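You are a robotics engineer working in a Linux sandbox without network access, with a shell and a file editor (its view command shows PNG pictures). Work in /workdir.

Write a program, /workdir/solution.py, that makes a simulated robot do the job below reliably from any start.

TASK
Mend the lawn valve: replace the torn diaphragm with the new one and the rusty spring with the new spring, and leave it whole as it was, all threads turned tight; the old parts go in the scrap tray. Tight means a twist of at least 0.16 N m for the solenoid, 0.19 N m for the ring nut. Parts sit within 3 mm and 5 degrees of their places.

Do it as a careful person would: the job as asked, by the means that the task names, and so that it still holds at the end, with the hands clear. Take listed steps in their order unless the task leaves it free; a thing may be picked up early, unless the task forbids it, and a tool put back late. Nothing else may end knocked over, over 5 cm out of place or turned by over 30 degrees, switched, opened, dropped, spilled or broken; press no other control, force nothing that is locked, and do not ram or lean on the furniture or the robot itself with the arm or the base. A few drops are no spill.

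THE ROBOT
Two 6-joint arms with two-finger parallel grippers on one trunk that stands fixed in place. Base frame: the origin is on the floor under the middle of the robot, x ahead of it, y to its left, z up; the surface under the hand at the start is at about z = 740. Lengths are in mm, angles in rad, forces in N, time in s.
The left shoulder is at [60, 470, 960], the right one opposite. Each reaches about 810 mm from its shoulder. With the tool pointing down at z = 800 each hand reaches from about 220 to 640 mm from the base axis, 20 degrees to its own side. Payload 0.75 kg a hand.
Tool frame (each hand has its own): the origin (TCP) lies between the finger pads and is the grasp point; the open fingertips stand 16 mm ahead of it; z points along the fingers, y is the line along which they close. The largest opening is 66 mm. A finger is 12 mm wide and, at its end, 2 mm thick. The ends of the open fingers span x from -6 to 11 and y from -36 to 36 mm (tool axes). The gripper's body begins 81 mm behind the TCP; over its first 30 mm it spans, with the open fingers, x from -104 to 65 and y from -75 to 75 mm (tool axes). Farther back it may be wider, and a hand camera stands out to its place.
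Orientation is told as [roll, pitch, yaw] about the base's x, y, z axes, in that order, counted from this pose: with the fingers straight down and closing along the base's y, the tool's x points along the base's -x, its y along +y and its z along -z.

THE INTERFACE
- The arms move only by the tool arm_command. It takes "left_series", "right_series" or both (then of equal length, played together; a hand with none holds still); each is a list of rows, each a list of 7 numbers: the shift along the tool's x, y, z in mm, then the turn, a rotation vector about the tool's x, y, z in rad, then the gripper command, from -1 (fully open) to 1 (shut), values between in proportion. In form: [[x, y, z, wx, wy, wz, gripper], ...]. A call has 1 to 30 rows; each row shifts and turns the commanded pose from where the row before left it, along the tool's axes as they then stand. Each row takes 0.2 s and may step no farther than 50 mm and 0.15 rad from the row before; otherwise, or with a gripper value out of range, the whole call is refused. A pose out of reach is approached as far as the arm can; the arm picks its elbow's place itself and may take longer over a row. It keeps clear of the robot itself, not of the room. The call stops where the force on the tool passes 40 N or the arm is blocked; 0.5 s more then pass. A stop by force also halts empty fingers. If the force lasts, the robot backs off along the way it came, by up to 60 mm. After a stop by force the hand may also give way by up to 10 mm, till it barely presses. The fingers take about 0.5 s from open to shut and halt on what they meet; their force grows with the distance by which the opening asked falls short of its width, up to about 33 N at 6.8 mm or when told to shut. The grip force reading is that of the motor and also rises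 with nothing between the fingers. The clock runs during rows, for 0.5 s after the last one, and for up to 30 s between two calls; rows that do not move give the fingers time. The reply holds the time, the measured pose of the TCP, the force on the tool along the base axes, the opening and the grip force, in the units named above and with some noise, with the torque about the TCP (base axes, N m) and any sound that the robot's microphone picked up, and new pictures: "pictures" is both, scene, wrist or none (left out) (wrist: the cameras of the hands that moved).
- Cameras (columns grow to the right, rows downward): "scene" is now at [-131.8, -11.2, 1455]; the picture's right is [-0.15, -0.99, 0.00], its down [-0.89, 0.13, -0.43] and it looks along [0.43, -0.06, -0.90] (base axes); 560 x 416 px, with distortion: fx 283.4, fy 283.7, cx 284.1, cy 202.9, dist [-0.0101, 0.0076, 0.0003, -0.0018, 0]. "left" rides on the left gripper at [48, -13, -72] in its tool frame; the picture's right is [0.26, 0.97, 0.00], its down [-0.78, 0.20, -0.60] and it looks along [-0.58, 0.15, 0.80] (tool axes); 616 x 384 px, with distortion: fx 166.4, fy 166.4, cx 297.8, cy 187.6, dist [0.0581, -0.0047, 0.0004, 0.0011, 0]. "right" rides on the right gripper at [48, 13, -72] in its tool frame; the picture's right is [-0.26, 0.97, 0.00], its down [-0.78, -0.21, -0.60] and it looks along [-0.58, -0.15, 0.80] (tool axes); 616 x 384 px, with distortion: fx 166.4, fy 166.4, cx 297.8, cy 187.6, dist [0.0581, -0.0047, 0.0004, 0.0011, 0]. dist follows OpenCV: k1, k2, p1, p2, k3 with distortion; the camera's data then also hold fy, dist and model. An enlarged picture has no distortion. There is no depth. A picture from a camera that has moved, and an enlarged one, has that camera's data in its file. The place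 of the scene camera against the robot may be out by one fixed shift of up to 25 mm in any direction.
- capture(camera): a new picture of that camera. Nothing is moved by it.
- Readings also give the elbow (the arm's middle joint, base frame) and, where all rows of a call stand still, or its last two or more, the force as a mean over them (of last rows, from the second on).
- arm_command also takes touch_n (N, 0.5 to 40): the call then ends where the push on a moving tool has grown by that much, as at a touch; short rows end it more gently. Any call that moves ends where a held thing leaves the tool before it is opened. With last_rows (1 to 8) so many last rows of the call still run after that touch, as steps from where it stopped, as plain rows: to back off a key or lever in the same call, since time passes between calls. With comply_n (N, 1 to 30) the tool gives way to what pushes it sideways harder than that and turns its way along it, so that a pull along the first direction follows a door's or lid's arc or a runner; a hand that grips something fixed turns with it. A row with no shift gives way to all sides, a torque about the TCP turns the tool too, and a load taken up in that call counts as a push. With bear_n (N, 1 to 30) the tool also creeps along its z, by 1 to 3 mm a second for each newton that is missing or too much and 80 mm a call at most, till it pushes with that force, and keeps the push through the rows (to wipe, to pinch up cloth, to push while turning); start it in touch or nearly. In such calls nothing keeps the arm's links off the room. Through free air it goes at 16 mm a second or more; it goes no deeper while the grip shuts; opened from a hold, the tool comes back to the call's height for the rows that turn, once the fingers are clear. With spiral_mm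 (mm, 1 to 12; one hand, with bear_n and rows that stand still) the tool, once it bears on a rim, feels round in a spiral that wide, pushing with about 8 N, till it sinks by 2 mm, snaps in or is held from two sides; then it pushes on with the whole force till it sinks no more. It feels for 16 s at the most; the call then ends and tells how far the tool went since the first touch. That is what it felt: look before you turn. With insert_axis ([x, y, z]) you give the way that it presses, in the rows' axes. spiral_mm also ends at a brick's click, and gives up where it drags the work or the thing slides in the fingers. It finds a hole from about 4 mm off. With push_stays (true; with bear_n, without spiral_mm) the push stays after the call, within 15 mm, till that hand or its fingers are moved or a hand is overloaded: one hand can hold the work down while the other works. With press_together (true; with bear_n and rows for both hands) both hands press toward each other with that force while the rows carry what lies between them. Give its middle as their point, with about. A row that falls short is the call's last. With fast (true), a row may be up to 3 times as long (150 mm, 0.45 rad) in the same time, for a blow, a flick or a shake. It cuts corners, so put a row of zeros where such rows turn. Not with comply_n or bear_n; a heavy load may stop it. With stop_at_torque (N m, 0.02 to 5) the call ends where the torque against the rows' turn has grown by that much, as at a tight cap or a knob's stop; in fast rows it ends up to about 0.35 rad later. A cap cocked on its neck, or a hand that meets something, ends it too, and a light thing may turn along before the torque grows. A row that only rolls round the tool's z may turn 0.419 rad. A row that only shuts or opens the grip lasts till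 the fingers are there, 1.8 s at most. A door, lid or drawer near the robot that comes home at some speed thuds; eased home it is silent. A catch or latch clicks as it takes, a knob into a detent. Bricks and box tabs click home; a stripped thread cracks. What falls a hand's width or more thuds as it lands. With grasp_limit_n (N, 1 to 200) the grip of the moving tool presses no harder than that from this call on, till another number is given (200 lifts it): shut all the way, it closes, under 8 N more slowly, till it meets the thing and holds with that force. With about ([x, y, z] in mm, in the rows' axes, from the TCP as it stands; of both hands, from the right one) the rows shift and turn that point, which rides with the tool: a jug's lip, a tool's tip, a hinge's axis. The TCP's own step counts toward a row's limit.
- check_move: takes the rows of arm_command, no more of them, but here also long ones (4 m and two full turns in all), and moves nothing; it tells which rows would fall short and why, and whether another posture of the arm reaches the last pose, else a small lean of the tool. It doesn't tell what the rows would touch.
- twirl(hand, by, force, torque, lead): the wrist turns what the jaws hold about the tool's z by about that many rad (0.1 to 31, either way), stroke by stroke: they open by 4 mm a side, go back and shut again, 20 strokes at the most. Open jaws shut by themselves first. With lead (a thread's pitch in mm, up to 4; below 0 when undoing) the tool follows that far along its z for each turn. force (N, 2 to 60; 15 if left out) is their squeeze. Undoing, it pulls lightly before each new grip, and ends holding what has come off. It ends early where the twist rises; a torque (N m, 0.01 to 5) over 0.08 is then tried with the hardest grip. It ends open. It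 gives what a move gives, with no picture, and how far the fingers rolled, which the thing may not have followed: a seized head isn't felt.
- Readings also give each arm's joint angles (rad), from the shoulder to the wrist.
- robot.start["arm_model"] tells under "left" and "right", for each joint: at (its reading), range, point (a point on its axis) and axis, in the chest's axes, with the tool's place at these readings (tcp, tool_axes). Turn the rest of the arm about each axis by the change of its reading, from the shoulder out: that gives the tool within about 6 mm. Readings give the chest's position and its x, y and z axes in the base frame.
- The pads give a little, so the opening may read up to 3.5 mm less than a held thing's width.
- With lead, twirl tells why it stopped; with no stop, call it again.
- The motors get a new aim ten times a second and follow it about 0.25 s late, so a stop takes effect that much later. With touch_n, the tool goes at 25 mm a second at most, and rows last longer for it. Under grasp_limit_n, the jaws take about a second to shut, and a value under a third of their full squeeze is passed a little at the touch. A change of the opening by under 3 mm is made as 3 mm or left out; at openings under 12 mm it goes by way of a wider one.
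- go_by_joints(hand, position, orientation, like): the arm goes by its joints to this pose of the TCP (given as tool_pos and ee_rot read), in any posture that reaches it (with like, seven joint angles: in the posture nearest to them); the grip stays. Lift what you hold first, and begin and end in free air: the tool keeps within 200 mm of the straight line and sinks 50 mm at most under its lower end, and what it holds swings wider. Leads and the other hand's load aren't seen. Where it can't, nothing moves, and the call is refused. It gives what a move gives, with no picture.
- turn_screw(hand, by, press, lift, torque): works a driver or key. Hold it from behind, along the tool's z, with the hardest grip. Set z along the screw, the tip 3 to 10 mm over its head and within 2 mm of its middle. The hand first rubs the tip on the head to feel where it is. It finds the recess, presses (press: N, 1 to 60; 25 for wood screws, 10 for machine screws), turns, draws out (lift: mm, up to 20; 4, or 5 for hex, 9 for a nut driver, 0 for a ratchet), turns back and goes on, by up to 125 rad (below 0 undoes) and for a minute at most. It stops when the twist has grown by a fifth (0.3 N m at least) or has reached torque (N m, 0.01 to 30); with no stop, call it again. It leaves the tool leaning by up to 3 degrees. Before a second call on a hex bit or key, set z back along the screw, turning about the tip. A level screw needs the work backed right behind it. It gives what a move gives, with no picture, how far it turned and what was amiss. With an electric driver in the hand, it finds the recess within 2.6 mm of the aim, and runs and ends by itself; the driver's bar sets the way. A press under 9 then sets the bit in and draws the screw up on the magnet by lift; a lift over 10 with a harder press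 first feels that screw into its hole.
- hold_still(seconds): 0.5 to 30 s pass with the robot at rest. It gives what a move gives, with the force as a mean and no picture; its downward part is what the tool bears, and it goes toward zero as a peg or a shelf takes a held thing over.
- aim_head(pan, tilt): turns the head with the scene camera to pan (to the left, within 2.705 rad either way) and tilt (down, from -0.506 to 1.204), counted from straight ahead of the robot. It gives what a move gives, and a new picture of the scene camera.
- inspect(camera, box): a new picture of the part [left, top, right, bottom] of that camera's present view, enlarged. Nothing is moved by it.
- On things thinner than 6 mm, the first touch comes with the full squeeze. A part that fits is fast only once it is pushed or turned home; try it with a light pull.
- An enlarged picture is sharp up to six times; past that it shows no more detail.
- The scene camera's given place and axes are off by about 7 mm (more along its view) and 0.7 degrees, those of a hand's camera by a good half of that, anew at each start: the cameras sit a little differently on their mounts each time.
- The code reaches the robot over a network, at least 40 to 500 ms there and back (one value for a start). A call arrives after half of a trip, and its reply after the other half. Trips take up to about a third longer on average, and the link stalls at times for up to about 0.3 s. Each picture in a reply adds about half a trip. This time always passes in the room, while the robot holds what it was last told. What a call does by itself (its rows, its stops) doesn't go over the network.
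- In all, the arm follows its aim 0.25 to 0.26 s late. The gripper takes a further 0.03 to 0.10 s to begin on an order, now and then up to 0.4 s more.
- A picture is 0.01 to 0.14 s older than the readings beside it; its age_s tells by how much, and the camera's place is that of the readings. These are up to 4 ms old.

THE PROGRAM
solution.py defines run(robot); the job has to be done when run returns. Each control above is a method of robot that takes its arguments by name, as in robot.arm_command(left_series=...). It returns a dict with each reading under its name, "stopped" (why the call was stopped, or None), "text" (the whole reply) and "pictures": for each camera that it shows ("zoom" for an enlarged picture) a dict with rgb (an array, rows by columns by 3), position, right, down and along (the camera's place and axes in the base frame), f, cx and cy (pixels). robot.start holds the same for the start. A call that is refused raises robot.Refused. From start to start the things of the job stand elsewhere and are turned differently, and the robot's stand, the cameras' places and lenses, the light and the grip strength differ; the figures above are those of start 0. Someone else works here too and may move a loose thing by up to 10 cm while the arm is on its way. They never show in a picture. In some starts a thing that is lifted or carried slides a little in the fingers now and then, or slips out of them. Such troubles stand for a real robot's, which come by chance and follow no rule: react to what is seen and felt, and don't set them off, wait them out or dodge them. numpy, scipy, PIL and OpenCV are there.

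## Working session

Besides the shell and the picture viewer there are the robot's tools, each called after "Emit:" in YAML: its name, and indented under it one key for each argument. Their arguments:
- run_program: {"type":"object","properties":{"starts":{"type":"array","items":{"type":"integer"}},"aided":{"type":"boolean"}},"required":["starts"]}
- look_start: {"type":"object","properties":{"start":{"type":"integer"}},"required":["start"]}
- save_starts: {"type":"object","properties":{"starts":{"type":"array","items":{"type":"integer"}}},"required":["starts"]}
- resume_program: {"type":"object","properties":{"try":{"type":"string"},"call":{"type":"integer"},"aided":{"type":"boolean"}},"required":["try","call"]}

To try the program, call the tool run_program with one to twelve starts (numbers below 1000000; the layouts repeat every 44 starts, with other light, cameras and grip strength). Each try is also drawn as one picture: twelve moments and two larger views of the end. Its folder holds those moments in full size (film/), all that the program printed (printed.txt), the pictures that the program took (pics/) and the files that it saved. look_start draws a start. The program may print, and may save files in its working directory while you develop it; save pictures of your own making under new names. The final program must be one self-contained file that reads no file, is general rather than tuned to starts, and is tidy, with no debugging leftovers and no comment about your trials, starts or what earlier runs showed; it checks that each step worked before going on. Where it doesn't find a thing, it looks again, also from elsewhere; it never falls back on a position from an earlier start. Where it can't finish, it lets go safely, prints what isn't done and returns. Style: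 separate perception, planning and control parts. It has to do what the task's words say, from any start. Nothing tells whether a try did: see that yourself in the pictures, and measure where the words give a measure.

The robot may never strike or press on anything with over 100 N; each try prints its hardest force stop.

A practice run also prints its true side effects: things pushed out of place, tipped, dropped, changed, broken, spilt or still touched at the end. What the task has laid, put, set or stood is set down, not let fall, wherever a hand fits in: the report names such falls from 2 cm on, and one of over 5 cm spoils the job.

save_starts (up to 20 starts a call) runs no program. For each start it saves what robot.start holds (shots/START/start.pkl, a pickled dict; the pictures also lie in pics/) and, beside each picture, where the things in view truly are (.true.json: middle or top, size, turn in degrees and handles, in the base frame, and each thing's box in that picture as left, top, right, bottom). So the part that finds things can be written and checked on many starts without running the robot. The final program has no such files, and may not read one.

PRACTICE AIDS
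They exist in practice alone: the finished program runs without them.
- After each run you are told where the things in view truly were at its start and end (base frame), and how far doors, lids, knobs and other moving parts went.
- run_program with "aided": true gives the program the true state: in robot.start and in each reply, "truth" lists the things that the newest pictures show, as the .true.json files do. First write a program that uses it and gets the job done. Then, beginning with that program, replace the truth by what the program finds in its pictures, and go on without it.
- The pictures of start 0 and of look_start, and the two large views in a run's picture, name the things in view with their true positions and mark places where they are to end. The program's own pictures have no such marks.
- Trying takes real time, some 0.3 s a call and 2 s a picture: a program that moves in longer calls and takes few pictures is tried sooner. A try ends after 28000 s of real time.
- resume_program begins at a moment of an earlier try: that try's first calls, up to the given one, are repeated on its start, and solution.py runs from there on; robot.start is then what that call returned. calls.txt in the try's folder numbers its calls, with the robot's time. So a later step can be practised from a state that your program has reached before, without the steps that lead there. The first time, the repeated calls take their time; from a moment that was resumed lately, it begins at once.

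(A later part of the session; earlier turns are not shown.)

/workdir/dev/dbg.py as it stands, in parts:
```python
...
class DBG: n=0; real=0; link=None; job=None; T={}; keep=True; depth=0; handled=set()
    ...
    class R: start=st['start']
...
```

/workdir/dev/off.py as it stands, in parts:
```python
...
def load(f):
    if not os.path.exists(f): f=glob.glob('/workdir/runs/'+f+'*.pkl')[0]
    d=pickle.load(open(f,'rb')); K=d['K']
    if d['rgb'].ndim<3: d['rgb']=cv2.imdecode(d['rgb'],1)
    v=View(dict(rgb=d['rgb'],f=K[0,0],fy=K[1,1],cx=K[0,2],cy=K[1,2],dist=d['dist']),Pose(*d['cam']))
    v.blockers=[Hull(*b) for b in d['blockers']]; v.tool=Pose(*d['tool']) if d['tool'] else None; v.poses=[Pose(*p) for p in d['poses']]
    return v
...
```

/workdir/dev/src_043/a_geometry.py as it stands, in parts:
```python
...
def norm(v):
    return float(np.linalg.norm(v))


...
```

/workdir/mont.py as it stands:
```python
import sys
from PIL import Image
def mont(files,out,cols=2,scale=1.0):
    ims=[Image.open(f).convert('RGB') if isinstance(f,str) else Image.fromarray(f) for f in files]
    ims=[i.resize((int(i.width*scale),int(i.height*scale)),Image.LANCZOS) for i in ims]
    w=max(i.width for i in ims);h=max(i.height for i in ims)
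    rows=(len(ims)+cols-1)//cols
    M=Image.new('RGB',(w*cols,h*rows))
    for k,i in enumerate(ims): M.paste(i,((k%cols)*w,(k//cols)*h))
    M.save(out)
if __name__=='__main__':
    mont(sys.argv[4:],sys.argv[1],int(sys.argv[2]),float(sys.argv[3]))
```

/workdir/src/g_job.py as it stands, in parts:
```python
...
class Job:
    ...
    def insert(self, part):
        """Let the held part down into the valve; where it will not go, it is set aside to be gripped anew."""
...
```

```bash
cd /workdir && grep -v plug runs/044_start65/log.txt | head -30 | cut -c1-230; python3 - <<'E'
import pickle,glob,numpy as np
from scipy.spatial.transform import Rotation as R
np.set_printoptions(precision=1,suppress=True,linewidth=200)
import sys; sys.path.insert(0,'dev')
for f in sorted(glob.glob('runs/04[34]_*/stash_3.pkl')):
    st=pickle.load(open(f,'rb'))
    s=''
    for h,sg in zip(st['hands'],(1,-1)):
        nom=np.array([[0.256*sg,0.9667,0],[-0.7757,0.2055*sg,-0.5968],[-0.5768,0.1528*sg,0.8024]]).T
        s+=' | tw %s sh %s mp %s mr %s'%(np.degrees(h['twist']),h['shift'],h['mount'][0]-[48.3,-12.8*sg,-72.4],np.degrees(R.from_matrix(h['mount'][1]@nom.T).as_rotvec()))
    print(f[5:16],st['worker'][0],s)
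E
```

```text
[   0    0] #### step 0 find the valve
[   4    6] whole [477.4 213.9 749.4] tilt [ 1.1 -0.6] share 0.70 T[482, 200, 775] y-72.0 t0
[   4    6] > introduce left 
[   8   10]  whole [484.9 189.6 741.9] tilt [-1.7 -1.1] share 1.00 T[482, 200, 775] y-72.0 t0
[  14   16] > introduce right 
[  19   26]  whole [477.2 210.8 742.5] tilt [13.   1.3] share 0.16 T[482, 200, 775] y-72.0 t0
[  21   26]  whole [508.  209.2 754.2] tilt [ 2.7 -3.6] share 1.00 T[482, 200, 775] y-72.0 t0
[  27   33] === stash 1 at call 27
[  27   33] #### step 1 find the spares and the scrap tray
[  27   33] > find_tray
[  27   33]  > lookouts 
[  32   39] > lookouts 
[  37   41] fit_part new diaphragm 1 [443.1 384.  757.2] d [-6.9 -4.   6.6] tilt [ 0.4 -0.3] share 0.99 126 T[445, 387, 758] y-66.0 t0
[  37   41] > lookouts 
[  42   43] fit_part new spring 1 [536.6 445.9 752.9] d [0.6 1.9 0.3] tilt [ 5.6 -7.4] share 0.66 64 T[531, 444, 760] y-28.0 t0
[  42   43] === stash 2 at call 42
[  42   43] #### step 2 bring the valve within easy reach
[  44   46] plate [481.7 198.  741.1] d [1.2 1.9] yaw 106.5 share 1.00 94 T[482, 200, 775] y-72.0 t0
[  49   50] plate [482.9 198.3 742. ] d [1.6 1.5] yaw 106.5 share 1.00 92 T[482, 200, 775] y-72.0 t0
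[  49   50] plate [479.6 195.9 742. ] d [-1.7 -0.9] yaw 106.5 share 1.00 87 T[482, 200, 775] y-72.0 t0
[  49   50] sighted [481.2 197.1 742. ] twist [0.9 1.6] mount [ 44.8 -10.8 -70.3] [ 0.2  0.2 -0.1] dist 502
[  49   50] === stash 3 at call 49
[  49   50] #### step 3 take off the ring nut and the bonnet
[  49   50] > unscrew_nut
[  53   59]  plate [480.9 196.7 742. ] d [-0.3 -0.4] yaw 106.5 share 0.95 96 T[482, 200, 775] y-72.0 t0
[  55   61]  plate [481.8 196.9 742. ] d [0.9 0.2] yaw 106.5 share 1.00 60 T[482, 200, 775] y-72.0 t0
[  63   71]  gripped left [481.8 196.6 821. ] tilt [-0.  -0.1] w 58.1 32.8 F [-0.2 -0.6 -0.5] M [-0.02, -0.1, 0.0] lag [  1 -18   6 -10   1  -5] q6 -2.75
[  68   79]  plate [481.8 197.  742. ] d [-0.1  0.1] yaw 106.5 share 1.00 64 T[482, 200, 775] y-72.0 t0
[  72   86]  gripped left [480.6 197.2 824.2] tilt [0.3 0.2] w 58.2 33.6 F [-4.5  1.6 -0.2] M [0.28, -0.25, 0.09] lag [  2 -12   6 -12  -2  -3] q6 -2.75
[  77   94]  plate [481.6 197.1 742. ] d [-0.1  0.1] yaw 106.5 share 1.00 63 T[482, 200, 775] y-72.0 t0
043_start45 l  | tw [-0.   0.4] sh [0. 0. 0.] mp [-3.4 -1.3 -0.1] mr [-0.1  0.7 -0.2] | tw [1.8 0.1] sh [ 5.1 -3.1  3.6] mp [ 3.5  0.8 -2.8] mr [-0.1  0.1  0.2]
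043_start54 r  | tw [2.4 2.7] sh [0. 0. 0.] mp [-0.6 -0.8  3.4] mr [-0.1 -0.2  0. ] | tw [ 1.6 -1.4] sh [-4.  -0.4  2.7] mp [-5.5 -1.5  2.1] mr [-0.6  0.6  0.1]
043_start55 l  | tw [-0.7 -1.7] sh [0. 0. 0.] mp [ 2.6 -0.7 -2. ] mr [-0.3  0.1 -0.3] | tw [4.3 0.3] sh [ 4.1 -0.4  4.6] mp [ 1.6  0.1 -3.8] mr [ 0.1 -0.4  0. ]
043_start56 l  | tw [-3.1  0.9] sh [0. 0. 0.] mp [-1.9 -2.9 -2.1] mr [-0.2  0.5  0.1] | tw [ 1.2 -0.7] sh [  0.9 -13.    1.6] mp [ 3.2  1.5 -3.4] mr [ 0.  -0.   0.2]
043_start57 l  | tw [ 1.4 -1.4] sh [0. 0. 0.] mp [-4.9 -5.9 -6. ] mr [ 0.2  0.2 -0.3] | tw [-1.1  2.2] sh [4.4 1.1 3.7] mp [-9.2 -1.2  9.3] mr [-0.  -0.2  0.2]
043_start60 l  | tw [ 0.5 -0.8] sh [0. 0. 0.] mp [-3.2 -2.1 -2.2] mr [ 0.1 -0.4 -0. ] | tw [1.2 0.8] sh [ 3.9  1.4 -0.4] mp [-1.1  6.4 -6. ] mr [-0.2 -0.1  0.3]
043_start67 r  | tw [0.3 2.3] sh [ 2.9 11.5  1.1] mp [ 1.1  2.3 -2.5] mr [-0.1 -0.  -0. ] | tw [0.2 2. ] sh [0. 0. 0.] mp [ 1.3  0.4 -5.9] mr [-0.   0.8 -0.4]
043_start70 r  | tw [-0.3 -1.4] sh [-0.5 -2.6  2.7] mp [-4.9  0.8  2.4] mr [-0.  -0.4 -0.2] | tw [0.8 0.1] sh [0. 0. 0.] mp [-3.3  4.  -0.5] mr [-0.3  0.5 -0.2]
043_start71 r  | tw [-0.6 -1.3] sh [3.5 1.1 2.2] mp [-2.1 -0.8  1.7] mr [ 0.1 -0.4 -0.2] | tw [ 1.2 -0.1] sh [0. 0. 0.] mp [-5.   1.   4.2] mr [ 0.2 -0.2 -0. ]
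043_start74 l  | tw [-0.4  1.2] sh [0. 0. 0.] mp [2.4 0.4 1.2] mr [ 0.4  0.7 -0.4] | tw [-0.3  0.1] sh [ -5.6 -11.6   1.3] mp [-5.8  1.9  1.2] mr [-0.  -0.3  0. ]
043_start79 r  | tw [0.4 0.8] sh [2.  1.7 3.2] mp [-1.1 -5.   2. ] mr [-0.1 -0.2  0.3] | tw [-0.7  0. ] sh [0. 0. 0.] mp [-9.2  1.3  1.1] mr [0.  0.3 0.3]
043_start81 l  | tw [3.4 0.3] sh [0. 0. 0.] mp [-5.6 -2.6  6.4] mr [-0.1  0.7 -0.1] | tw [ 0.7 -0.2] sh [0.5 3.8 1. ] mp [-2.5  2.4  1.3] mr [-0.  -0.5  0.1]
044_start51 l  | tw [-2.1  0.2] sh [0. 0. 0.] mp [ 0.9 -1.8 -3. ] mr [-0.4  0.3  0.1] | tw [ 2.  -0.4] sh [-1.8  1.4  8. ] mp [ 0.5  0.7 -4.9] mr [-0.1 -0.4  0.3]
044_start52 l  | tw [-1.6 -0.8] sh [0. 0. 0.] mp [-5.2  2.8  8.8] mr [ 0.1  0.7 -0.1] | tw [-0.6  1.6] sh [ 5.2 -1.4 -0.9] mp [-1.4  1.1 -5.7] mr [ 0.2 -0.3  0.1]
044_start54 r  | tw [2.4 2.7] sh [0. 0. 0.] mp [-0.5 -0.7  3.4] mr [-0.1 -0.3  0. ] | tw [ 1.6 -1.3] sh [-3.9 -0.7  2.8] mp [-5.5 -1.5  2.1] mr [-0.6  0.6  0.1]
044_start58 l  | tw [-4.3  0.2] sh [0. 0. 0.] mp [-6.5 -0.8  2.4] mr [ 0.3  0.2 -0.6] | tw [0.4 0.3] sh [-1.1 -0.3  3.3] mp [ 1.5 -1.7  1.7] mr [-0.2 -0.4  0.3]
044_start59 l  | tw [ 1.6 -0.9] sh [-2.1 -2.3 -1.2] mp [ 1.3 -1.3  2.6] mr [-0.2  0.4 -0.2] | tw [1.8 0. ] sh [0. 0. 0.] mp [-2.  -4.7 -1.3] mr [ 0.  -0.3  0.2]
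044_start62 l  | tw [ 1.8 -0.9] sh [0. 0. 0.] mp [-4.8  1.1 -3.9] mr [-0.1  0.8 -0.2] | tw [4.6 3.1] sh [ 5.1 -7.   5.5] mp [-2.4  1.2  1.4] mr [ 0.2 -0.3  0.1]
044_start63 l  | tw [-0.6 -1.1] sh [0. 0. 0.] mp [-3.  -0.1 -0.4] mr [-0.1  0.3 -0.1] | tw [ 2.1 -0.3] sh [3.3 2.8 2.9] mp [ 2.4 -1.4 -3.9] mr [-0.1 -0.4  0.4]
044_start64 l  | tw [ 1.7 -0.9] sh [0. 0. 0.] mp [-5.9 -1.7 -2.3] mr [ 0.4  0.8 -0.3] | tw [ 0.9 -1.7] sh [-0.6  5.4  7.5] mp [ 4.6 -2.2 -3.3] mr [-0.2 -0.5  0.3]
044_start65 l  | tw [0.9 1.6] sh [0. 0. 0.] mp [-3.5  2.   2.1] mr [ 0.2  0.2 -0.1] | tw [1.6 4.2] sh [-13.2  -2.6   5.7] mp [-3.7 -5.5  9. ] mr [-0.1 -0.3  0.1]
044_start66 l  | tw [-4.4  0.6] sh [0. 0. 0.] mp [-0.1 -2.4 -3.8] mr [ 0.1  0.6 -0.1] | tw [ 0.5 -1.2] sh [-3.5  1.9 -1.5] mp [-2.5 -0.4 -0.5] mr [-0.  -0.5 -0.1]
044_start69 l  | tw [ 1.2 -0.2] sh [0. 0. 0.] mp [ 5.4  0.6 -2.3] mr [ 0.3  0.2 -0.4] | tw [ 1.3 -0.1] sh [-4.9  6.4 -0.7] mp [-0.3 -3.3 -3.2] mr [ 0.1 -0.3  0.2]
044_start72 l  | tw [2.2 0.6] sh [0. 0. 0.] mp [0.5 5.4 4.5] mr [ 0.1  0.4 -0.2] | tw [-0.   2.1] sh [ 0.4 -3.6 -0.7] mp [ 3.1  5.1 -3. ] mr [-0.1 -0.2  0.2]
```

```bash
cd /workdir && ls runs/044_start65/z_00[12]* runs/044_start65/z_0{178,208,299,305,313}*jpg; python3 mont.py /tmp/m.png 3 1 runs/044_start65/z_0{178,208,299,313}*jpg runs/044_start65/z_0305*jpg
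```

```text
runs/044_start65/z_0019_whole0.jpg
runs/044_start65/z_0019_whole0.pkl
runs/044_start65/z_0178_rusty_spring0.jpg
runs/044_start65/z_0178_rusty_spring1.jpg
runs/044_start65/z_0208_rusty_spring0.jpg
runs/044_start65/z_0208_rusty_spring1.jpg
runs/044_start65/z_0299_torn_diaphragm0.jpg
runs/044_start65/z_0299_torn_diaphragm1.jpg
runs/044_start65/z_0305_torn_diaphragm0.jpg
runs/044_start65/z_0313_torn_diaphragm0.jpg
runs/044_start65/z_0313_torn_diaphragm1.jpg
```

View /tmp/m.png

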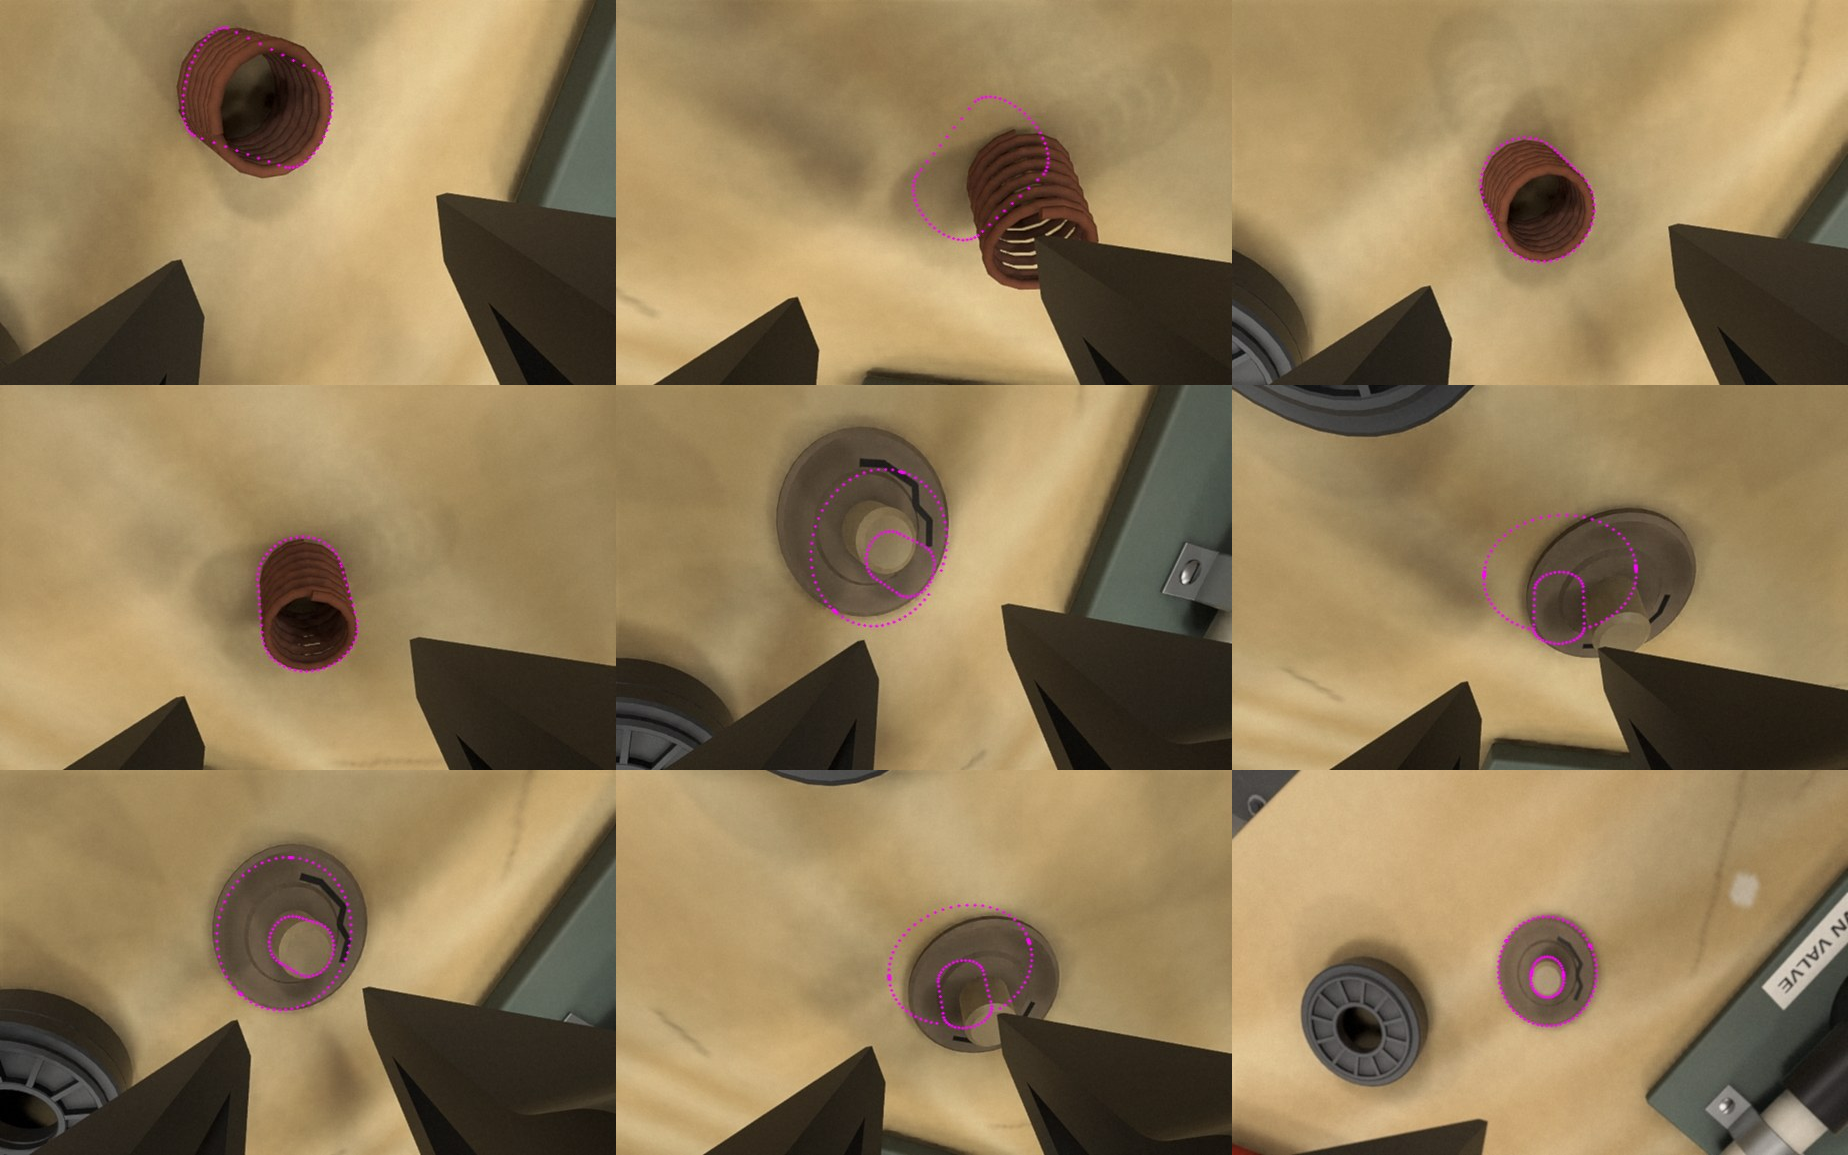

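```bash
cd /workdir && grep -v plug runs/044_start65/log.txt | grep -n -B3 -A3 "TROUBLE\|MOVED\|STOPPED\|SOUND" | cut -c1-200 | head -70; echo; grep -v plug runs/044_start66/log.txt | head -50 | cut -c1-200
```

```text
218-[ 511  533] fit_part torn diaphragm 1 [ 653.7 -373.2  757.9] d [7.7 6.8 6.4] tilt [ 8.2 -5.3] share 0.65 48 T[389, 78, 750] y-127.0 t0
219-[ 511  533] > pick torn diaphragm right
220-[ 512  533]  grasp right (array([ 654.3, -374.8,  771.9]), 'tilt', array([ 8.2, -5.3]), 'roll 0.0') cost 0.17 1 checks
221:[ 515  540]  MOVED carbon mini cartridge [680.0, -360.0, 783.0] [695.0, -361.0, 784.0] last seen at 514
222:[ 515  540]  TROUBLE in pick the right arm was stopped: it fell short
223-[ 518  544] > lookouts 
224-[ 522  549] fit_part torn diaphragm 1 [ 681.2 -370.3  750.5] d [ 3.2 -2.3 -0.9] tilt [ 29.9 -15.4] share 0.35 132 T[389, 78, 750] y-127.0 t0
225-[ 523  549] fit_part torn diaphragm 1 [ 733.4 -363.   748.3] d [-6.6 -1.  -3.1] tilt [-20.3 -18.8] share 0.45 132 T[389, 78, 750] y-127.0 t0
--
598-[1278 1248] gripped left [479.2 199.1 825.8] tilt [-0.   0.4] w 58.4 32.8 F [-0.5  0.   0.5] M [-0.08, 0.04, -0.04] lag [  4 -15  -2 -29  16   9] q6 2.75
599-[1284 1258] plate [479.7 198.8 741.9] d [ 0.1 -0. ] yaw 106.8 share 1.00 65 T[480, 201, 775] y-72.0 t0
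600-[1295 1270] gripped left [480.  197.7 823.4] tilt [-0.2 -0.2] w 58.4 33.3 F [ 0.1 -0.2  0.3] M [-0.15, 0.37, -0.15] lag [  7 -14  -3 -25  18  12] q6 2.75
601:[1306 1286] STOPPED arm_command stopped in row 24 (left hand): the torque grew by the amount asked; the commanded pose is now the measured one
602-[1308 1288] screw_home True 11 calls Mz 0.65 w 58.4 q6 -0.64 undone before 1.21
603-[1310 1290] nut down, undone -0.14
604-[1310 1290] === stash 10 at call 1310

[   0    0] #### step 0 find the valve
[   4    6] whole [437.   25.8 734.1] tilt [-0.3 -0.5] share 0.95 T[418, 20, 775] y-105.0 t0
[   4    6] > introduce left 
[   8   10]  whole [432.8  23.7 738.4] tilt [ 2.  -3.9] share 1.00 T[418, 20, 775] y-105.0 t0
[  14   16] > introduce right 
[  19   26]  whole [419.7   9.1 739.5] tilt [-1.3  0.3] share 0.94 T[418, 20, 775] y-105.0 t0
[  25   32] === stash 1 at call 25
[  25   32] #### step 1 find the spares and the scrap tray
[  25   32] > find_tray
[  25   32]  > lookouts 
[  30   38] > lookouts 
[  35   40] fit_part new diaphragm 1 [301.7 283.  743.8] d [ 3.7  1.  -4.6] tilt [ 0.2 -0.2] share 1.00 132 T[301, 282, 750] y56.0 t0
[  35   40] > lookouts 
[  40   42] fit_part new spring 1 [483.  304.  745.2] d [-1.   2.  -5.3] tilt [-59.6  84. ] share 0.58 64 T[474, 300, 760] y100.0 t0
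[  40   42] === stash 2 at call 40
[  40   42] #### step 2 bring the valve within easy reach
[  42   46] plate [420.2  13.1 738.9] d [ 2.8 -2.9] yaw 74.3 share 1.00 93 T[418, 20, 775] y-105.0 t0
[  47   50] plate [419.6  14.2 738.9] d [ 2.3 -1.8] yaw 74.4 share 1.00 91 T[418, 20, 775] y-105.0 t0
[  47   50] plate [415.4  17.  738.9] d [-1.9  1. ] yaw 73.9 share 1.00 81 T[418, 20, 775] y-105.0 t0
[  47   50] TROUBLE in sight_worker the solenoid is not where it belongs
[  52   60] plate [419.5  14.5 738.9] d [-0.7  1.4] yaw 74.7 share 1.00 93 T[418, 20, 775] y-105.0 t0
[  57   63] plate [419.7  15.2 739.1] d [ 2.  -0.1] yaw 74.4 share 1.00 92 T[418, 20, 775] y-105.0 t0
[  57   63] plate [415.4  15.9 739.1] d [-2.4  0.6] yaw 73.8 share 0.83 84 T[418, 20, 775] y-105.0 t0
[  57   63] sighted [417.5  15.5 739.1] twist [-4.4  0.6] mount [ 48.2 -15.2 -76.2] [ 0.1  0.6 -0.1] dist 578
[  57   63] === stash 3 at call 57
[  57   63] #### step 3 take off the ring nut and the bonnet
[  57   63] > unscrew_nut
[  61   72]  plate [417.7  14.6 739.1] d [ 0.1 -0.9] yaw 74.5 share 1.00 95 T[418, 20, 775] y-105.0 t0
[  63   74]  plate [418.4  14.8 739.1] d [0.7 0.1] yaw 74.4 share 1.00 64 T[418, 20, 775] y-105.0 t0
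[  73   84]  gripped left [418.2  15.9 818.1] tilt [0.1 0.2] w 57.9 32.9 F [ 2.7 -4.6  1.1] M [0.36, -0.28, 0.06] lag [ -3 -28 -14  -6   6   5] q6 -2.75
[  78   92]  plate [418.3  15.3 739.1] d [-0.1  0.5] yaw 73.6 share 1.00 64 T[418, 20, 775] y-105.0 t0
[  82   98]  gripped left [416.5  16.3 821.1] tilt [0.5 0.3] w 57.6 32.9 F [-8.8 12.4  0.3] M [-0.24, -0.09, -0.01] lag [  0 -20 -12  -4  -1   3] q6 -2.75
[  87  106]  plate [417.9  15.9 739.1] d [-0.4  0.6] yaw 74.0 share 1.00 63 T[418, 20, 775] y-105.0 t0
[  95  115]  gripped left [417.2  15.9 823.6] tilt [0.2 0.2] w 57.6 33.4 F [ 5.5 -6.2  2.7] M [0.13, 0.16, -0.07] lag [ -2 -22  -5  -1   1   2] q6 -2.75
[ 100  123]  plate [419.   14.2 739.1] d [ 1.1 -1.7] yaw 74.2 share 1.00 65 T[418, 20, 775] y-105.0 t0
[ 111  134]  settle took 10
[ 122  144]  settle took 11
[ 123  146]  gripped left [418.   15.7 829.3] tilt [0.4 0.1] w 57.6 33.1 F [-1.8  1.9  0.3] M [-0.03, -0.14, 0.02] lag [ -1 -23  -9  -3   2   2] q6 -2.75
[ 126  152] > take_out bonnet
[ 128  157]  plate [417.4  14.7 739.1] d [-1.6  0.5] yaw 74.2 share 1.00 94 T[418, 20, 775] y-105.0 t0
[ 130  158]  plate [416.7  19.8 739.1] d [-0.7  5. ] yaw 74.3 share 0.59 91 T[418, 20, 775] y-105.0 t0
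[ 130  158]  TROUBLE in take_out the valve is not where it was
[ 132  160] > take_out bonnet
[ 134  161]  plate [418.9  13.3 739.1] d [ 1.5 -1.4] yaw 74.4 share 1.00 93 T[418, 20, 775] y-105.0 t0
[ 136  162]  plate [417.7  15.2 739.1] d [-1.2  1.9] yaw 74.4 share 0.93 92 T[418, 20, 775] y-105.0 t0
[ 146  170]  settle took 10
[ 157  180]  settle took 11
[ 158  181]  gripped left [419.7  14.3 857. ] tilt [-0.2 -0.4] w 26.9 33.0 F [ 3.  -2.9  0.6] M [-0.04, 0.03, -0.03] lag [ -1 -30 -10   0   1  -2] q6 0.66
[ 162  184]  fit_held bonnet pinch [ 0.8  0.  11. ] d [-1.4  0.   2.1] lean -1.4 was -0.4 share 0.86 100 w 26.9 T[417, 21, 896] y-105.0 t3
[ 162  184] places bonnet [[308, 124], [616, 448], [336, 500], [400, 524]]
```

```bash
cd /workdir && for s in 54 51 52 58 59 62 63 64 66 69 72; do echo "== $s"; grep -v plug runs/044_start$s/log.txt | grep "TROUBLE\|MOVED\|STOPPED\|SOUND\|REFUSED\|seat_nut\|screw_home True" | cut -c1-170; done
```

```text
== 54
[ 551  616] STOPPED arm_command stopped in row 24 (right hand): the torque grew by the amount asked; the commanded pose is now the measured one
[ 554  618] screw_home True 12 calls Mz 0.61 w 57.5 q6 -0.68 undone before 1.22
[ 574  637] screw_home True 4 calls Mz 0.41 w 26.5 q6 0.95 undone before -0.16
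== 51
[ 511  784] STOPPED arm_command stopped in row 23 (left hand): the torque grew by the amount asked; the commanded pose is now the measured one
[ 514  788] screw_home True 12 calls Mz 0.65 w 57.4 q6 -0.64 undone before 1.21
[ 535  815] screw_home True 3 calls Mz 0.46 w 26.6 q6 0.97 undone before -0.13
== 52
[ 487  606] STOPPED arm_command stopped in row 24 (left hand): the torque grew by the amount asked; the commanded pose is now the measured one
[ 491  609] screw_home True 13 calls Mz 0.68 w 57.4 q6 -0.71 undone before 1.21
[ 510  630] screw_home True 3 calls Mz 0.4 w 26.6 q6 0.96 undone before -0.15
== 58
[ 499  567] STOPPED arm_command stopped in row 29 (left hand): the torque grew by the amount asked; the commanded pose is now the measured one
[ 501  569] screw_home True 11 calls Mz 0.62 w 57.6 q6 -0.86 undone before 1.21
[ 515  582] screw_home True 3 calls Mz 0.49 w 26.7 q6 0.96 undone before -0.37
== 59
[  65   71] MOVED lawn valve body [403.0, 5.0, 775.0] [399.0, 11.0, 775.0] last seen at 64
[  65   71] MOVED valve bonnet [403.0, 5.0, 823.0] [399.0, 10.0, 823.0] last seen at 64
[ 585  618] STOPPED arm_command stopped in row 24 (left hand): the torque grew by the amount asked; the commanded pose is now the measured one
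[ 588  620] screw_home True 12 calls Mz 0.66 w 57.4 q6 -0.72 undone before 1.21
[ 608  639] screw_home True 5 calls Mz 0.62 w 26.6 q6 0.95 undone before -0.16
== 62
[ 334  388]  MOVED new diaphragm [241.0, 330.0, 755.0] [227.0, 389.0, 750.0] last seen at 333
[ 489  566]  MOVED valve bonnet [573.0, 406.0, 759.0] [567.0, 407.0, 766.0] last seen at 488
[ 586  689] STOPPED arm_command stopped in row 29 (left hand): the torque grew by the amount asked; the commanded pose is now the measured one
[ 589  692] screw_home True 12 calls Mz 0.61 w 57.6 q6 -0.94 undone before 1.21
[ 608  713] screw_home True 3 calls Mz 0.49 w 26.6 q6 0.97 undone before -0.41
== 63
[ 259  296]  MOVED torn diaphragm [278.0, -43.0, 750.0] [300.0, -118.0, 750.0] last seen at 258
[ 550  604] STOPPED arm_command stopped in row 25 (left hand): the torque grew by the amount asked; the commanded pose is now the measured one
[ 553  607] screw_home True 12 calls Mz 0.6 w 57.3 q6 -0.71 undone before 1.21
[ 579  633] screw_home True 3 calls Mz 0.44 w 26.5 q6 0.96 undone before -0.18
== 64
[ 520  681] STOPPED arm_command stopped in row 25 (left hand): the torque grew by the amount asked; the commanded pose is now the measured one
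[ 523  684] screw_home True 12 calls Mz 0.71 w 58.2 q6 -0.71 undone before 1.21
[ 539  705] screw_home True 5 calls Mz 0.43 w 26.7 q6 0.95 undone before -0.19
== 66
[  47   50] TROUBLE in sight_worker the solenoid is not where it belongs
[ 130  158]  TROUBLE in take_out the valve is not where it was
[ 669  699] STOPPED arm_command stopped in row 29 (left hand): the torque grew by the amount asked; the commanded pose is now the measured one
[ 673  702] screw_home True 13 calls Mz 0.69 w 57.6 q6 -1.01 undone before 1.21
[ 703  731] screw_home True 2 calls Mz 0.43 w 26.6 q6 0.99 undone before -0.50
== 69
[ 545  637] STOPPED arm_command stopped in row 25 (left hand): the torque grew by the amount asked; the commanded pose is now the measured one
[ 548  640] screw_home True 12 calls Mz 0.63 w 57.6 q6 -0.70 undone before 1.21
[ 574  666] screw_home True 3 calls Mz 0.4 w 26.6 q6 0.96 undone before -0.18
== 72
[ 506  629] STOPPED arm_command stopped in row 29 (left hand): the torque grew by the amount asked; the commanded pose is now the measured one
[ 509  632] screw_home True 12 calls Mz 0.62 w 57.4 q6 -1.02 undone before 1.22
[ 527  653] screw_home True 3 calls Mz 0.45 w 26.5 q6 0.97 undone before -0.45
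```

```bash
cd /workdir && cat > dev/nud.py <<'E'
import pickle,glob,sys,numpy as np
np.set_printoptions(precision=0,suppress=True,linewidth=220)
for f in sorted(glob.glob(sys.argv[1]+'/nudges.pkl')):
    N=pickle.load(open(f,'rb'))
    for side in ('left','right'):
        R=[r for r in N if r['side']==side and r['by'] in('settle','move','trim') and r['opening']>0 or r['side']==side and r['by'] in('settle','trim') and r['hold']]
        if len(R)<20: continue
        s=''
        for j in range(5):
            up=[(r['aim1']-r['q1'])[j]*1e3 for r in R if 0.002<(r['q1']-r['q0'])[j]<0.2]
            dn=[(r['aim1']-r['q1'])[j]*1e3 for r in R if -0.002>(r['q1']-r['q0'])[j]>-0.2]
            f3=lambda v:'%3.0f[%3.0f %3.0f]'%(np.median(v),*np.percentile(v,[5,95])) if len(v)>2 else '      -     '
            s+=' |%s%s'%(f3(up),f3(dn))
        print(f[9:16],side[0],s)
E
python3 dev/nud.py 'runs/044_*'
```

```text
start51 l  |  3[  2   7] -4[ -6   2] |  2[ -4   9]-17[-27  -9] |  6[ -2  12] -7[-15   3] | -0[ -9  10] -2[-13   8] |  6[ -2  12]  2[ -6   8]
start51 r  |      -      -4[ -6   5] |  8[  2  15] -8[-10  -5] |  4[  2  15] -7[-20   8] | -6[-28   1] -5[-15  -0] |  5[ -4  12] -6[-11   1]
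start52 l  |  8[  4  12] -3[ -4   5] |  4[ -1  10]-20[-28 -11] |  5[ -4  13]-10[-23  -3] | -4[-10  17] -9[-14  14] |  6[  1  15]  2[ -6  11]
start52 r  |  2[ -7   4] -6[ -6  -0] |  0[ -7  12] -8[-30  -2] | 17[  4  23]  2[-21  18] |  3[-16   9]  3[-16   6] | -3[-13   6]-10[-17   2]
start54 l  |  6[  3  10] -1[ -3   2] |  2[ -1   9]-26[-28 -22] | 13[  5  19]  1[ -8   3] | 11[ -8  26] 15[ -1  21] | -9[-10  -4] -7[-15   5]
start54 r  |  2[ -2   5] -8[-14  -4] | -1[-14  15]-27[-38  -5] |  9[-14  29]  0[-23  27] |  6[-14  15]  2[ -6  11] |  3[-13  15]  0[-13  15]
start58 l  | -1[ -8   3] -8[-15  -6] |  7[ -6  13]-17[-26  -9] |  9[ -0  16] -6[-18   3] |  6[ -2  21]  1[ -6  18] |  0[ -5   9] -2[-11   4]
start58 r  |      -      -5[ -6   3] |  4[ -9  12]-12[-21  -3] | 10[ -5  18] -7[-20   7] |  2[-20  10]  1[ -9   7] |  2[ -9  12] -4[-10   5]
start59 l  |  4[  3   7] -4[ -4   1] |  4[ -4   9]-24[-32 -15] | 10[ -0  23]  4[-18  13] |  1[ -4  16] -2[ -7  16] |  2[ -7  11] -1[ -9   9]
start59 r  |      -      -5[-13  -4] | -5[ -8  11] -7[-29  -2] | 15[  3  23]-11[-17  13] | -2[-11  19] 11[-14  15] |  2[-13   6]-10[-16  -2]
start62 l  |  6[ -4   9] -8[-12  -1] |  0[ -6  12]-28[-37  -4] |  8[ -2  24]  1[-20  14] | -7[-15   4]-11[-18   6] |  2[ -8  16]  1[-11  11]
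start62 r  |  6[  6   9] -5[ -7  -4] |  6[  4  17]-14[-19  -6] |  5[ -1  14] -7[-17  -2] |  0[-17   6] -5[-15   2] |  1[ -7   8] -4[ -9   6]
start63 l  |  4[  2   6] -6[ -8  -5] |  2[ -6   8]-26[-33 -14] | 10[  1  19]  1[-12  11] | -5[-11   9] -9[-14  11] | -2[ -9   5] -3[-11   3]
start63 r  |  5[  1   6] -6[-12  -4] |  4[  2  10]-11[-23  -7] | 14[  9  17]-10[-22   2] |  8[-12  12]  5[-12  10] |  2[ -5  14] -8[-11   5]
start64 l  |  6[  4   9] -5[-11   0] |  2[ -4  11]-24[-32 -13] |  7[ -0  15] -4[-20   4] |-12[-20   7]-16[-22   7] |  5[ -1  13]  2[ -6  10]
start64 r  |      -      -6[ -9  -5] |  3[  0   8]-13[-22  -8] | 16[  6  25] -2[-17  13] |  2[-21   8]  1[-13   6] | -3[-13   7] -7[-15  -2]
start65 l  |  7[ -3  12] -5[-21   2] | -1[-13  11]-22[-39 -10] |  9[-31  26] -6[-27  11] |-13[-30   4]-15[-32   2] | 18[ -4  42] 14[ -4  36]
start65 r  |  4[  0   9] -5[-11  -4] | -1[-12  12]-30[-38  -1] |  8[-20  28]  8[-21  25] |  1[-22   5]  0[ -9   5] |  0[-17  15] -7[-18  11]
start66 l  |  5[  3   8] -7[ -8  -5] |-10[-20  10]-37[-48 -12] | -7[-24   4]-12[-28  -1] |  1[ -3   6] -1[ -6   5] |  2[ -8  15]  1[ -9  13]
start66 r  |  5[  2   7] -3[ -4  -1] |  2[ -3   9]-25[-30 -15] | 15[  2  17]  6[-18  16] |  7[-19  14]  3[-15   7] | -4[ -9  14] -5[-11  14]
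start69 l  |  6[  3   7] -7[ -9  -1] |  4[ -3   9]-24[-30 -12] | 14[  4  25]  2[-13  15] |  1[ -5  22] -1[ -9  20] |  1[ -9  10] -2[-12   7]
start69 r  |  3[  1   5] -1[ -5   1] |  6[  4  11]-13[-21  -7] |  9[  2  14] -7[-15  -2] |  3[-17  11]  2[-14   9] | -0[ -4  10] -7[ -9   1]
start72 l  |  4[  1   8] -5[ -8   0] | 10[  0  14]-15[-33  -6] |  4[ -4  15] -8[-16   4] |-13[-18   6]-16[-23   5] |  0[ -8   7] -4[-11   4]
start72 r  |      -      -5[-10   3] |  5[  2  10] -1[-14   8] |  7[-33  13]-14[-20  -3] | -5[-25   3] -6[-32   3] |  9[  0  18]  5[ -3  10]
```

```bash
cd /workdir && grep -n go_by runs/044_start6[56]/calls.txt; python3 - <<'E'
import pickle,numpy as np
np.set_printoptions(precision=0,suppress=True,linewidth=220)
for s,side in ((65,'left'),(66,'left'),(54,'right')):
    N=[r for r in pickle.load(open(f'runs/044_start{s}/nudges.pkl','rb')) if r['side']==side]
    print(s,side)
    edges=np.linspace(0,len(N),16).astype(int)
    for a,b in zip(edges,edges[1:]):
        L=np.array([(r['aim1']-r['q1'])*1e3 for r in N[a:b]]); Q=np.array([r['q1'] for r in N[a:b]])
        print(N[a]['n'],np.median(L,0),'lo',L.min(0),'hi',L.max(0),'q',np.degrees(np.median(Q,0)))
E
```

```text
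runs/044_start65/calls.txt:518:518 544.0 s go_by_joints
runs/044_start65/calls.txt:678:678 682.4 s go_by_joints
runs/044_start66/calls.txt:49:49 51.9 s go_by_joints
runs/044_start66/calls.txt:132:132 159.8 s go_by_joints
65 left
0 [  1.  -6.  10. -11.  -1.  -1.] lo [ -4. -33. -16. -16. -12. -14.] hi [11.  6. 19.  1.  8. 13.] q [ -33.   35.   79.   -1.   64. -158.]
81 [  2.  -5.   8. -11.   2.  -6.] lo [ -3. -32. -16. -14.  -7. -15.] hi [ 7.  1. 18. -5. 14.  9.] q [-33.  34.  79.  -1.  64.   0.]
118 [ -2.  -2.   5. -13.   4.  -7.] lo [ -4. -32. -21. -17. -19. -19.] hi [ 9. 23. 19. -7. 15.  8.] q [-32.  35.  79.  -1.  62.  49.]
143 [  3. -11.   7. -16.  -3.  -7.] lo [ -4. -42. -30. -22. -19. -18.] hi [13.  3. 30. -4. 19.  6.] q [-49.  47.  71.  -2.  64.   4.]
253 [ -2. -10.   3. -14.   1.  -6.] lo [ -7. -34. -13. -19.  -7. -16.] hi [ 5. -1. 20. -7.  9.  4.] q [-32.  38.  78.  -1.  64.  49.]
280 [  0.  -6.  -1. -15.   4.  -1.] lo [ -7. -45. -43. -23. -18. -13.] hi [14. 10. 33.  4. 29. 18.] q [-50.  42.  70.  -1.  76.   1.]
425 [  3.  -2. -14.  -8.  26.  11.] lo [-15. -37. -62. -37. -14.  -2.] hi [12. 18. 51.  9. 45. 39.] q [-17.  16.  87.  -1.  76.  -2.]
855 [ -2. -11.  21.  -8.  28.  24.] lo [-27. -33. -61. -42.   9.   4.] hi [10. 15. 33. 14. 60. 57.] q [-12.  23. 111.  -1.  44.   2.]
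1075 [  5.  -4.  11. -26.  17.  10.] lo [ -3. -25. -24. -28.  -3.   3.] hi [ 9. 11. 42.  2. 31. 26.] q [-32.  36.  80.  -1.  61.  49.]
1115 [  3.  -4.  10. -23.  21.  14.] lo [-20. -35. -31. -31.   5.   5.] hi [ 6. 17. 28.  4. 37. 30.] q [-32.  34.  79.  -1.  63.  48.]
1151 [  1.  -1.  -0. -23.  20.  11.] lo [-16. -28. -35. -32.   7.   9.] hi [ 13.  13.  14. -15.  41.  26.] q [-33.  33.  78.   0.  67.  50.]
1177 [  8.   4.  -4. -27.  22.   5.] lo [ -1. -28. -22. -35.  -4.  -2.] hi [ 14.  10.  10. -19.  27.  22.] q [-35.  30.  83.   4.  63.   9.]
1215 [  5.  -0.   7. -27.  18.   9.] lo [  0. -21. -18. -32.   9.  -0.] hi [ 12.   7.  18. -22.  29.  23.] q [-33.  35.  79.  -1.  65. 158.]
1250 [  4.  -3.   7. -29.  17.  10.] lo [  3. -29. -12. -34.   9.   1.] hi [  5.   5.  15. -21.  28.  21.] q [-32.  37.  81.  -1.  61. 158.]
1281 [  5.   2.   1. -14.   8.  -1.] lo [ -5. -28. -19. -31.  -3. -21.] hi [14. 20.  5.  6. 27. 18.] q [-33.  34.  79.  -1.  66.  58.]
66 left
0 [ -3. -12.  -7.  -2.   3.   5.] lo [ -6. -47. -18.  -8. -16.  -9.] hi [ 8.  5. 27. 17.  8. 22.] q [ -53.   55.   43.    4.   81. -143.]
90 [ -1. -30.  -9.  -3.   4.   6.] lo [ -3. -44. -28. -10.  -4.  -2.] hi [-0. -9. -1.  3. 22. 12.] q [ -53.   56.   43.    4.   81. -157.]
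125 [ -3. -30. -11.  -1.   2.   0.] lo [ -6. -50. -39.  -4.  -7.  -6.] hi [ 5. -3.  4.  5. 15. 10.] q [-53.  51.  41.   4.  85.  38.]
156 [  5. -12.  -6.  -0.  -2.  -1.] lo [ -9. -50. -22.  -4. -14. -10.] hi [ 7.  4.  8.  5.  8. 11.] q [-54.  47.  44.   4.  79.  37.]
190 [  5. -35.  -4.  -2.  -2.  -2.] lo [ -4. -62. -17.  -5. -23. -15.] hi [14.  6. 21.  6. 11.  9.] q [-65.  48.  72.   3.  64.   4.]
271 [  2. -11.  -4.  -1.  -3.  -1.] lo [ -9. -47. -21.  -7. -12.  -9.] hi [12. -0. 16.  2. 10.  8.] q [-57.  43.  83.  -0.  55. -47.]
355 [  2. -20.   1.   0.  -1.  -0.] lo [-11. -55. -31.  -6. -21.  -6.] hi [ 6. -6. 12.  6.  9. 11.] q [-53.  56.  44.   4.  80.  37.]
393 [  5. -15.  -7.   1.  -3.  -1.] lo [ -6. -48. -36.  -5. -14. -15.] hi [ 9.  1. 16. 10.  7. 13.] q [-53.  48.  44.   4.  80.  37.]
442 [ -5. -11.  -4.   3.  -5.   1.] lo [ -8. -45. -23.  -2. -14.  -2.] hi [ 5. -4.  4. 13. 10. 13.] q [-53.  54.  46.   4.  78.  37.]
481 [  5. -27.  -3.   2.  -3.   1.] lo [ -8. -48. -29.  -1. -12.  -6.] hi [  8. -10.   8.   5.   7.  13.] q [-53.  52.  42.   5.  84.  38.]
522 [ -0. -34.  -8.   2.  -4.   3.] lo [ -8. -45. -29.  -2. -17.  -5.] hi [ 8. -9.  4. 10.  7. 11.] q [-53.  47.  52.   5.  77.   1.]
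553 [ -4. -35. -11.   2.   1.   1.] lo [ -5. -46. -27.  -4.  -9.  -4.] hi [ 8. -2.  2.  9. 16. 11.] q [-53.  52.  44.   5.  82.  38.]
588 [  3. -12. -20.   1.   7.  -2.] lo [ -4. -40. -36.  -8.  -5.  -9.] hi [ 6. -2. -4.  5. 24.  6.] q [-53.  55.  46.   4.  79. 157.]
626 [  2.  -8. -21.   2.   9.  -4.] lo [  1. -43. -34.  -5.  -4. -11.] hi [ 3. -5. -4.  6. 20.  7.] q [-53.  56.  45.   4.  78. 157.]
674 [-4. -9. -8.  0.  3. -3.] lo [ -6. -22. -21.  -6.  -7. -12.] hi [ 8. 20. 13. 24. 17. 17.] q [-53.  50.  42.   4.  85.  57.]
54 right
1 [  2. -13.  20.   1.  -5.   1.] lo [ -7. -30. -15. -17. -25.  -6.] hi [ 6.  7. 38.  7.  5. 11.] q [  53.   54.   45.   -2.   82. -157.]
72 [ -0. -29.  19.   2.  -3.   5.] lo [ -1. -52.  -1.  -3. -18.  -9.] hi [ 2.  2. 37.  6.  6. 12.] q [  53.   54.   45.   -2.   83. -158.]
104 [ -0. -13.  17.   3.  -7.   4.] lo [ -7. -45.  -4.  -6. -19.  -4.] hi [ 3.  7. 39.  8.  7. 12.] q [ 53.  54.  42.  -2.  86. -50.]
131 [ -2. -22.   2.  -4.   2.   6.] lo [-11. -41. -17. -10. -18.  -9.] hi [ 6. 12. 37.  3. 16. 13.] q [35. 40. 79. -2. 65. -5.]
159 [-1. -6.  5. -3.  4.  5.] lo [-13. -37. -29. -16. -14.  -3.] hi [ 4. 23. 26.  5. 17. 15.] q [ 39.  17. 119.  -1.  69.  -7.]
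187 [-2. -6.  1.  1.  2.  2.] lo [ -7. -39. -22. -11. -10.  -7.] hi [ 5.  9. 24.  7. 21. 18.] q [ 53.  55.  44.  -2.  82. -50.]
218 [-6.  3. -0. -5.  9.  6.] lo [-19. -34. -27. -18.  -4.  -8.] hi [ 4. 18. 18.  9. 25. 25.] q [ 42.  20. 124.  -0.  48. -23.]
290 [  2. -22.  10.   5.  -2.   9.] lo [ -8. -31. -18.  -2. -13.  -3.] hi [ 4.  6. 20. 14. 11. 22.] q [ 53.  55.  44.  -2.  83. -50.]
321 [-5.  1. -2.  8.  5.  8.] lo [ -8. -28. -27. -18. -11. -15.] hi [16. 16. 19. 13. 11. 22.] q [63. 45. 76. -1. 71. 12.]
391 [2. 1. 2. 5. 3. 5.] lo [ -6. -30. -24.  -5.  -6.  -3.] hi [ 5. 12. 18. 11. 17. 16.] q [ 52.  55.  45.  -0.  81. -49.]
421 [ 3. -6. -4.  7.  6.  9.] lo [ -6. -30. -40.  -3.  -7.   2.] hi [ 8.  3. 10. 13. 18. 15.] q [ 53.  52.  42.  -2.  86. -50.]
446 [ 1. -6.  6. 10.  1. 12.] lo [-10. -27. -56.   7. -14.   0.] hi [ 2. 36. 19. 15. 32. 16.] q [ 53.  53.  42.  -3.  86. -50.]
475 [ -4. -25.   1.  12.   4.  11.] lo [ -5. -31. -17.   5.  -3.   5.] hi [ 0. 15. 15. 19. 19. 20.] q [ 53.  55.  46.  -2.  80. 157.]
504 [ -2. -20.   1.  11.   6.  12.] lo [ -4. -35. -14.   4.  -8.   3.] hi [-1.  5. 12. 20. 20. 21.] q [ 53.  54.  45.  -1.  82. 158.]
533 [  1. -14.   3.   4.   2. -20.] lo [ -5. -38. -26. -19. -10. -45.] hi [26. 21. 17. 15. 17. 17.] q [53. 53. 43. -2. 85. 57.]
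```

```bash
cd /workdir && cat > dev/fitstats.py <<'E'
import re,glob,sys,numpy as np,collections
S=collections.defaultdict(list)
for f in sorted(sum((glob.glob(a+'/log.txt') for a in sys.argv[1:]),[])):
    for l in open(f):
        m=re.search(r'\[\s*(\d+).*fit_part (\w+ ?[a-z]*) (\d) \[([^\]]*)\].*tilt \[([^\]]*)\] share ([\d.]+) (\d+) T\[([^\]]*)\]',l)
        if not m: continue
        p=np.array(m[4].split(),float); t=np.array(m[8].split(','),float)
        S[m[2].strip(),int(m[3]),bool(np.linalg.norm((p-t)[:2])<28)].append((float(m[6]),int(m[7]),f[5:16],int(m[1])))
for k in sorted(S):
    v=sorted(S[k],reverse=not k[2])
    print(k,len(v),'median %.2f'%np.median([x[0] for x in v]),' '.join('%.2f/%d(%s@%d)'%(a,b,c[:3]+c[9:],d) for a,b,c,d in v[:7]))
E
python3 dev/fitstats.py 'runs/039_*' 'runs/04[234]_*'
```

```text
('bonnet', 2, False) 1 median 0.00 0.00/0(0423/@344)
('bonnet', 2, True) 35 median 0.95 0.77/227(04466@473) 0.80/223(04379@408) 0.81/228(04355@432) 0.85/226(04463@435) 0.86/225(04345@458) 0.88/223(04462@476) 0.89/223(04465@1146)
('new diaphragm', 1, False) 2 median 0.23 0.27/124(0393/@35) 0.18/124(0393/@36)
('new diaphragm', 1, True) 47 median 1.00 0.74/107(0393/@40) 0.77/132(04452@35) 0.85/62(0393/@337) 0.87/82(0423/@349) 0.89/110(0423/@352) 0.91/68(0393/@327) 0.91/77(0393/@322)
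('new diaphragm', 2, False) 4 median 0.00 0.09/215(04462@337) 0.00/0(04371@333) 0.00/0(04354@302) 0.00/0(03943@285)
('new diaphragm', 2, True) 66 median 0.73 0.57/249(04462@389) 0.63/247(04379@234) 0.63/253(04379@240) 0.64/237(04464@299) 0.64/254(04370@246) 0.65/258(04354@270) 0.67/255(04355@310)
('new spring', 1, False) 341 median 0.52 0.88/25(03930@904) 0.86/64(03930@662) 0.84/25(03930@844) 0.83/29(03930@1005) 0.80/64(03930@534) 0.80/45(03930@493) 0.79/33(04458@42)
('new spring', 1, True) 41 median 0.66 0.50/64(04371@40) 0.50/64(04462@40) 0.55/64(04459@40) 0.56/64(03943@40) 0.56/64(04360@40) 0.58/64(0395/@40) 0.58/64(04466@40)
('new spring', 2, False) 20 median 0.46 0.62/125(03930@1024) 0.55/128(0423/@334) 0.55/113(03930@958) 0.52/126(03930@1112) 0.51/122(03930@601) 0.50/126(03930@772) 0.48/128(03930@778)
('new spring', 2, True) 88 median 0.80 0.44/128(03930@437) 0.55/128(03929@413) 0.60/128(04454@330) 0.61/124(04371@401) 0.62/114(04466@399) 0.65/113(04381@387) 0.65/123(04357@364)
('rusty spring', 1, False) 5 median 0.50 0.59/64(0393/@199) 0.53/64(04454@198) 0.50/52(0393/@198) 0.43/58(04454@197) 0.42/62(0393/@197)
('rusty spring', 1, True) 38 median 0.83 0.47/64(04454@193) 0.66/64(0393/@243) 0.70/64(0395/@205) 0.72/64(0399/@249) 0.72/64(04381@245) 0.73/64(03930@239) 0.73/64(04356@232)
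('rusty spring', 2, False) 2 median 0.56 0.70/128(04465@196) 0.42/128(0423/@329)
('rusty spring', 2, True) 40 median 0.91 0.55/128(04465@178) 0.61/122(04465@184) 0.63/128(04465@190) 0.80/128(04356@201) 0.80/128(04374@216) 0.86/128(04465@202) 0.87/128(04465@208)
('torn diaphragm', 1, False) 396 median 0.30 0.69/64(04465@371) 0.66/65(04465@784) 0.65/48(04465@511) 0.64/92(04465@471) 0.63/95(04465@770) 0.62/124(04465@573) 0.60/132(04465@569)
('torn diaphragm', 1, True) 40 median 0.84 0.70/132(03930@308) 0.72/132(03926@205) 0.72/132(04356@332) 0.75/132(04374@357) 0.77/132(0394/@291) 0.77/132(0399/@342) 0.77/132(04451@291)
('torn diaphragm', 2, False) 9 median 0.29 0.60/95(0423/@324) 0.49/226(04465@778) 0.39/234(04465@893) 0.33/228(04465@792) 0.29/243(04465@378) 0.11/238(0395/@245) 0.11/208(04360@289)
('torn diaphragm', 2, True) 35 median 0.72 0.28/250(04465@299) 0.37/254(04465@313) 0.52/242(0392/@282) 0.55/254(04356@298) 0.59/260(0393/@287) 0.61/263(04466@309) 0.64/239(04452@241)
```

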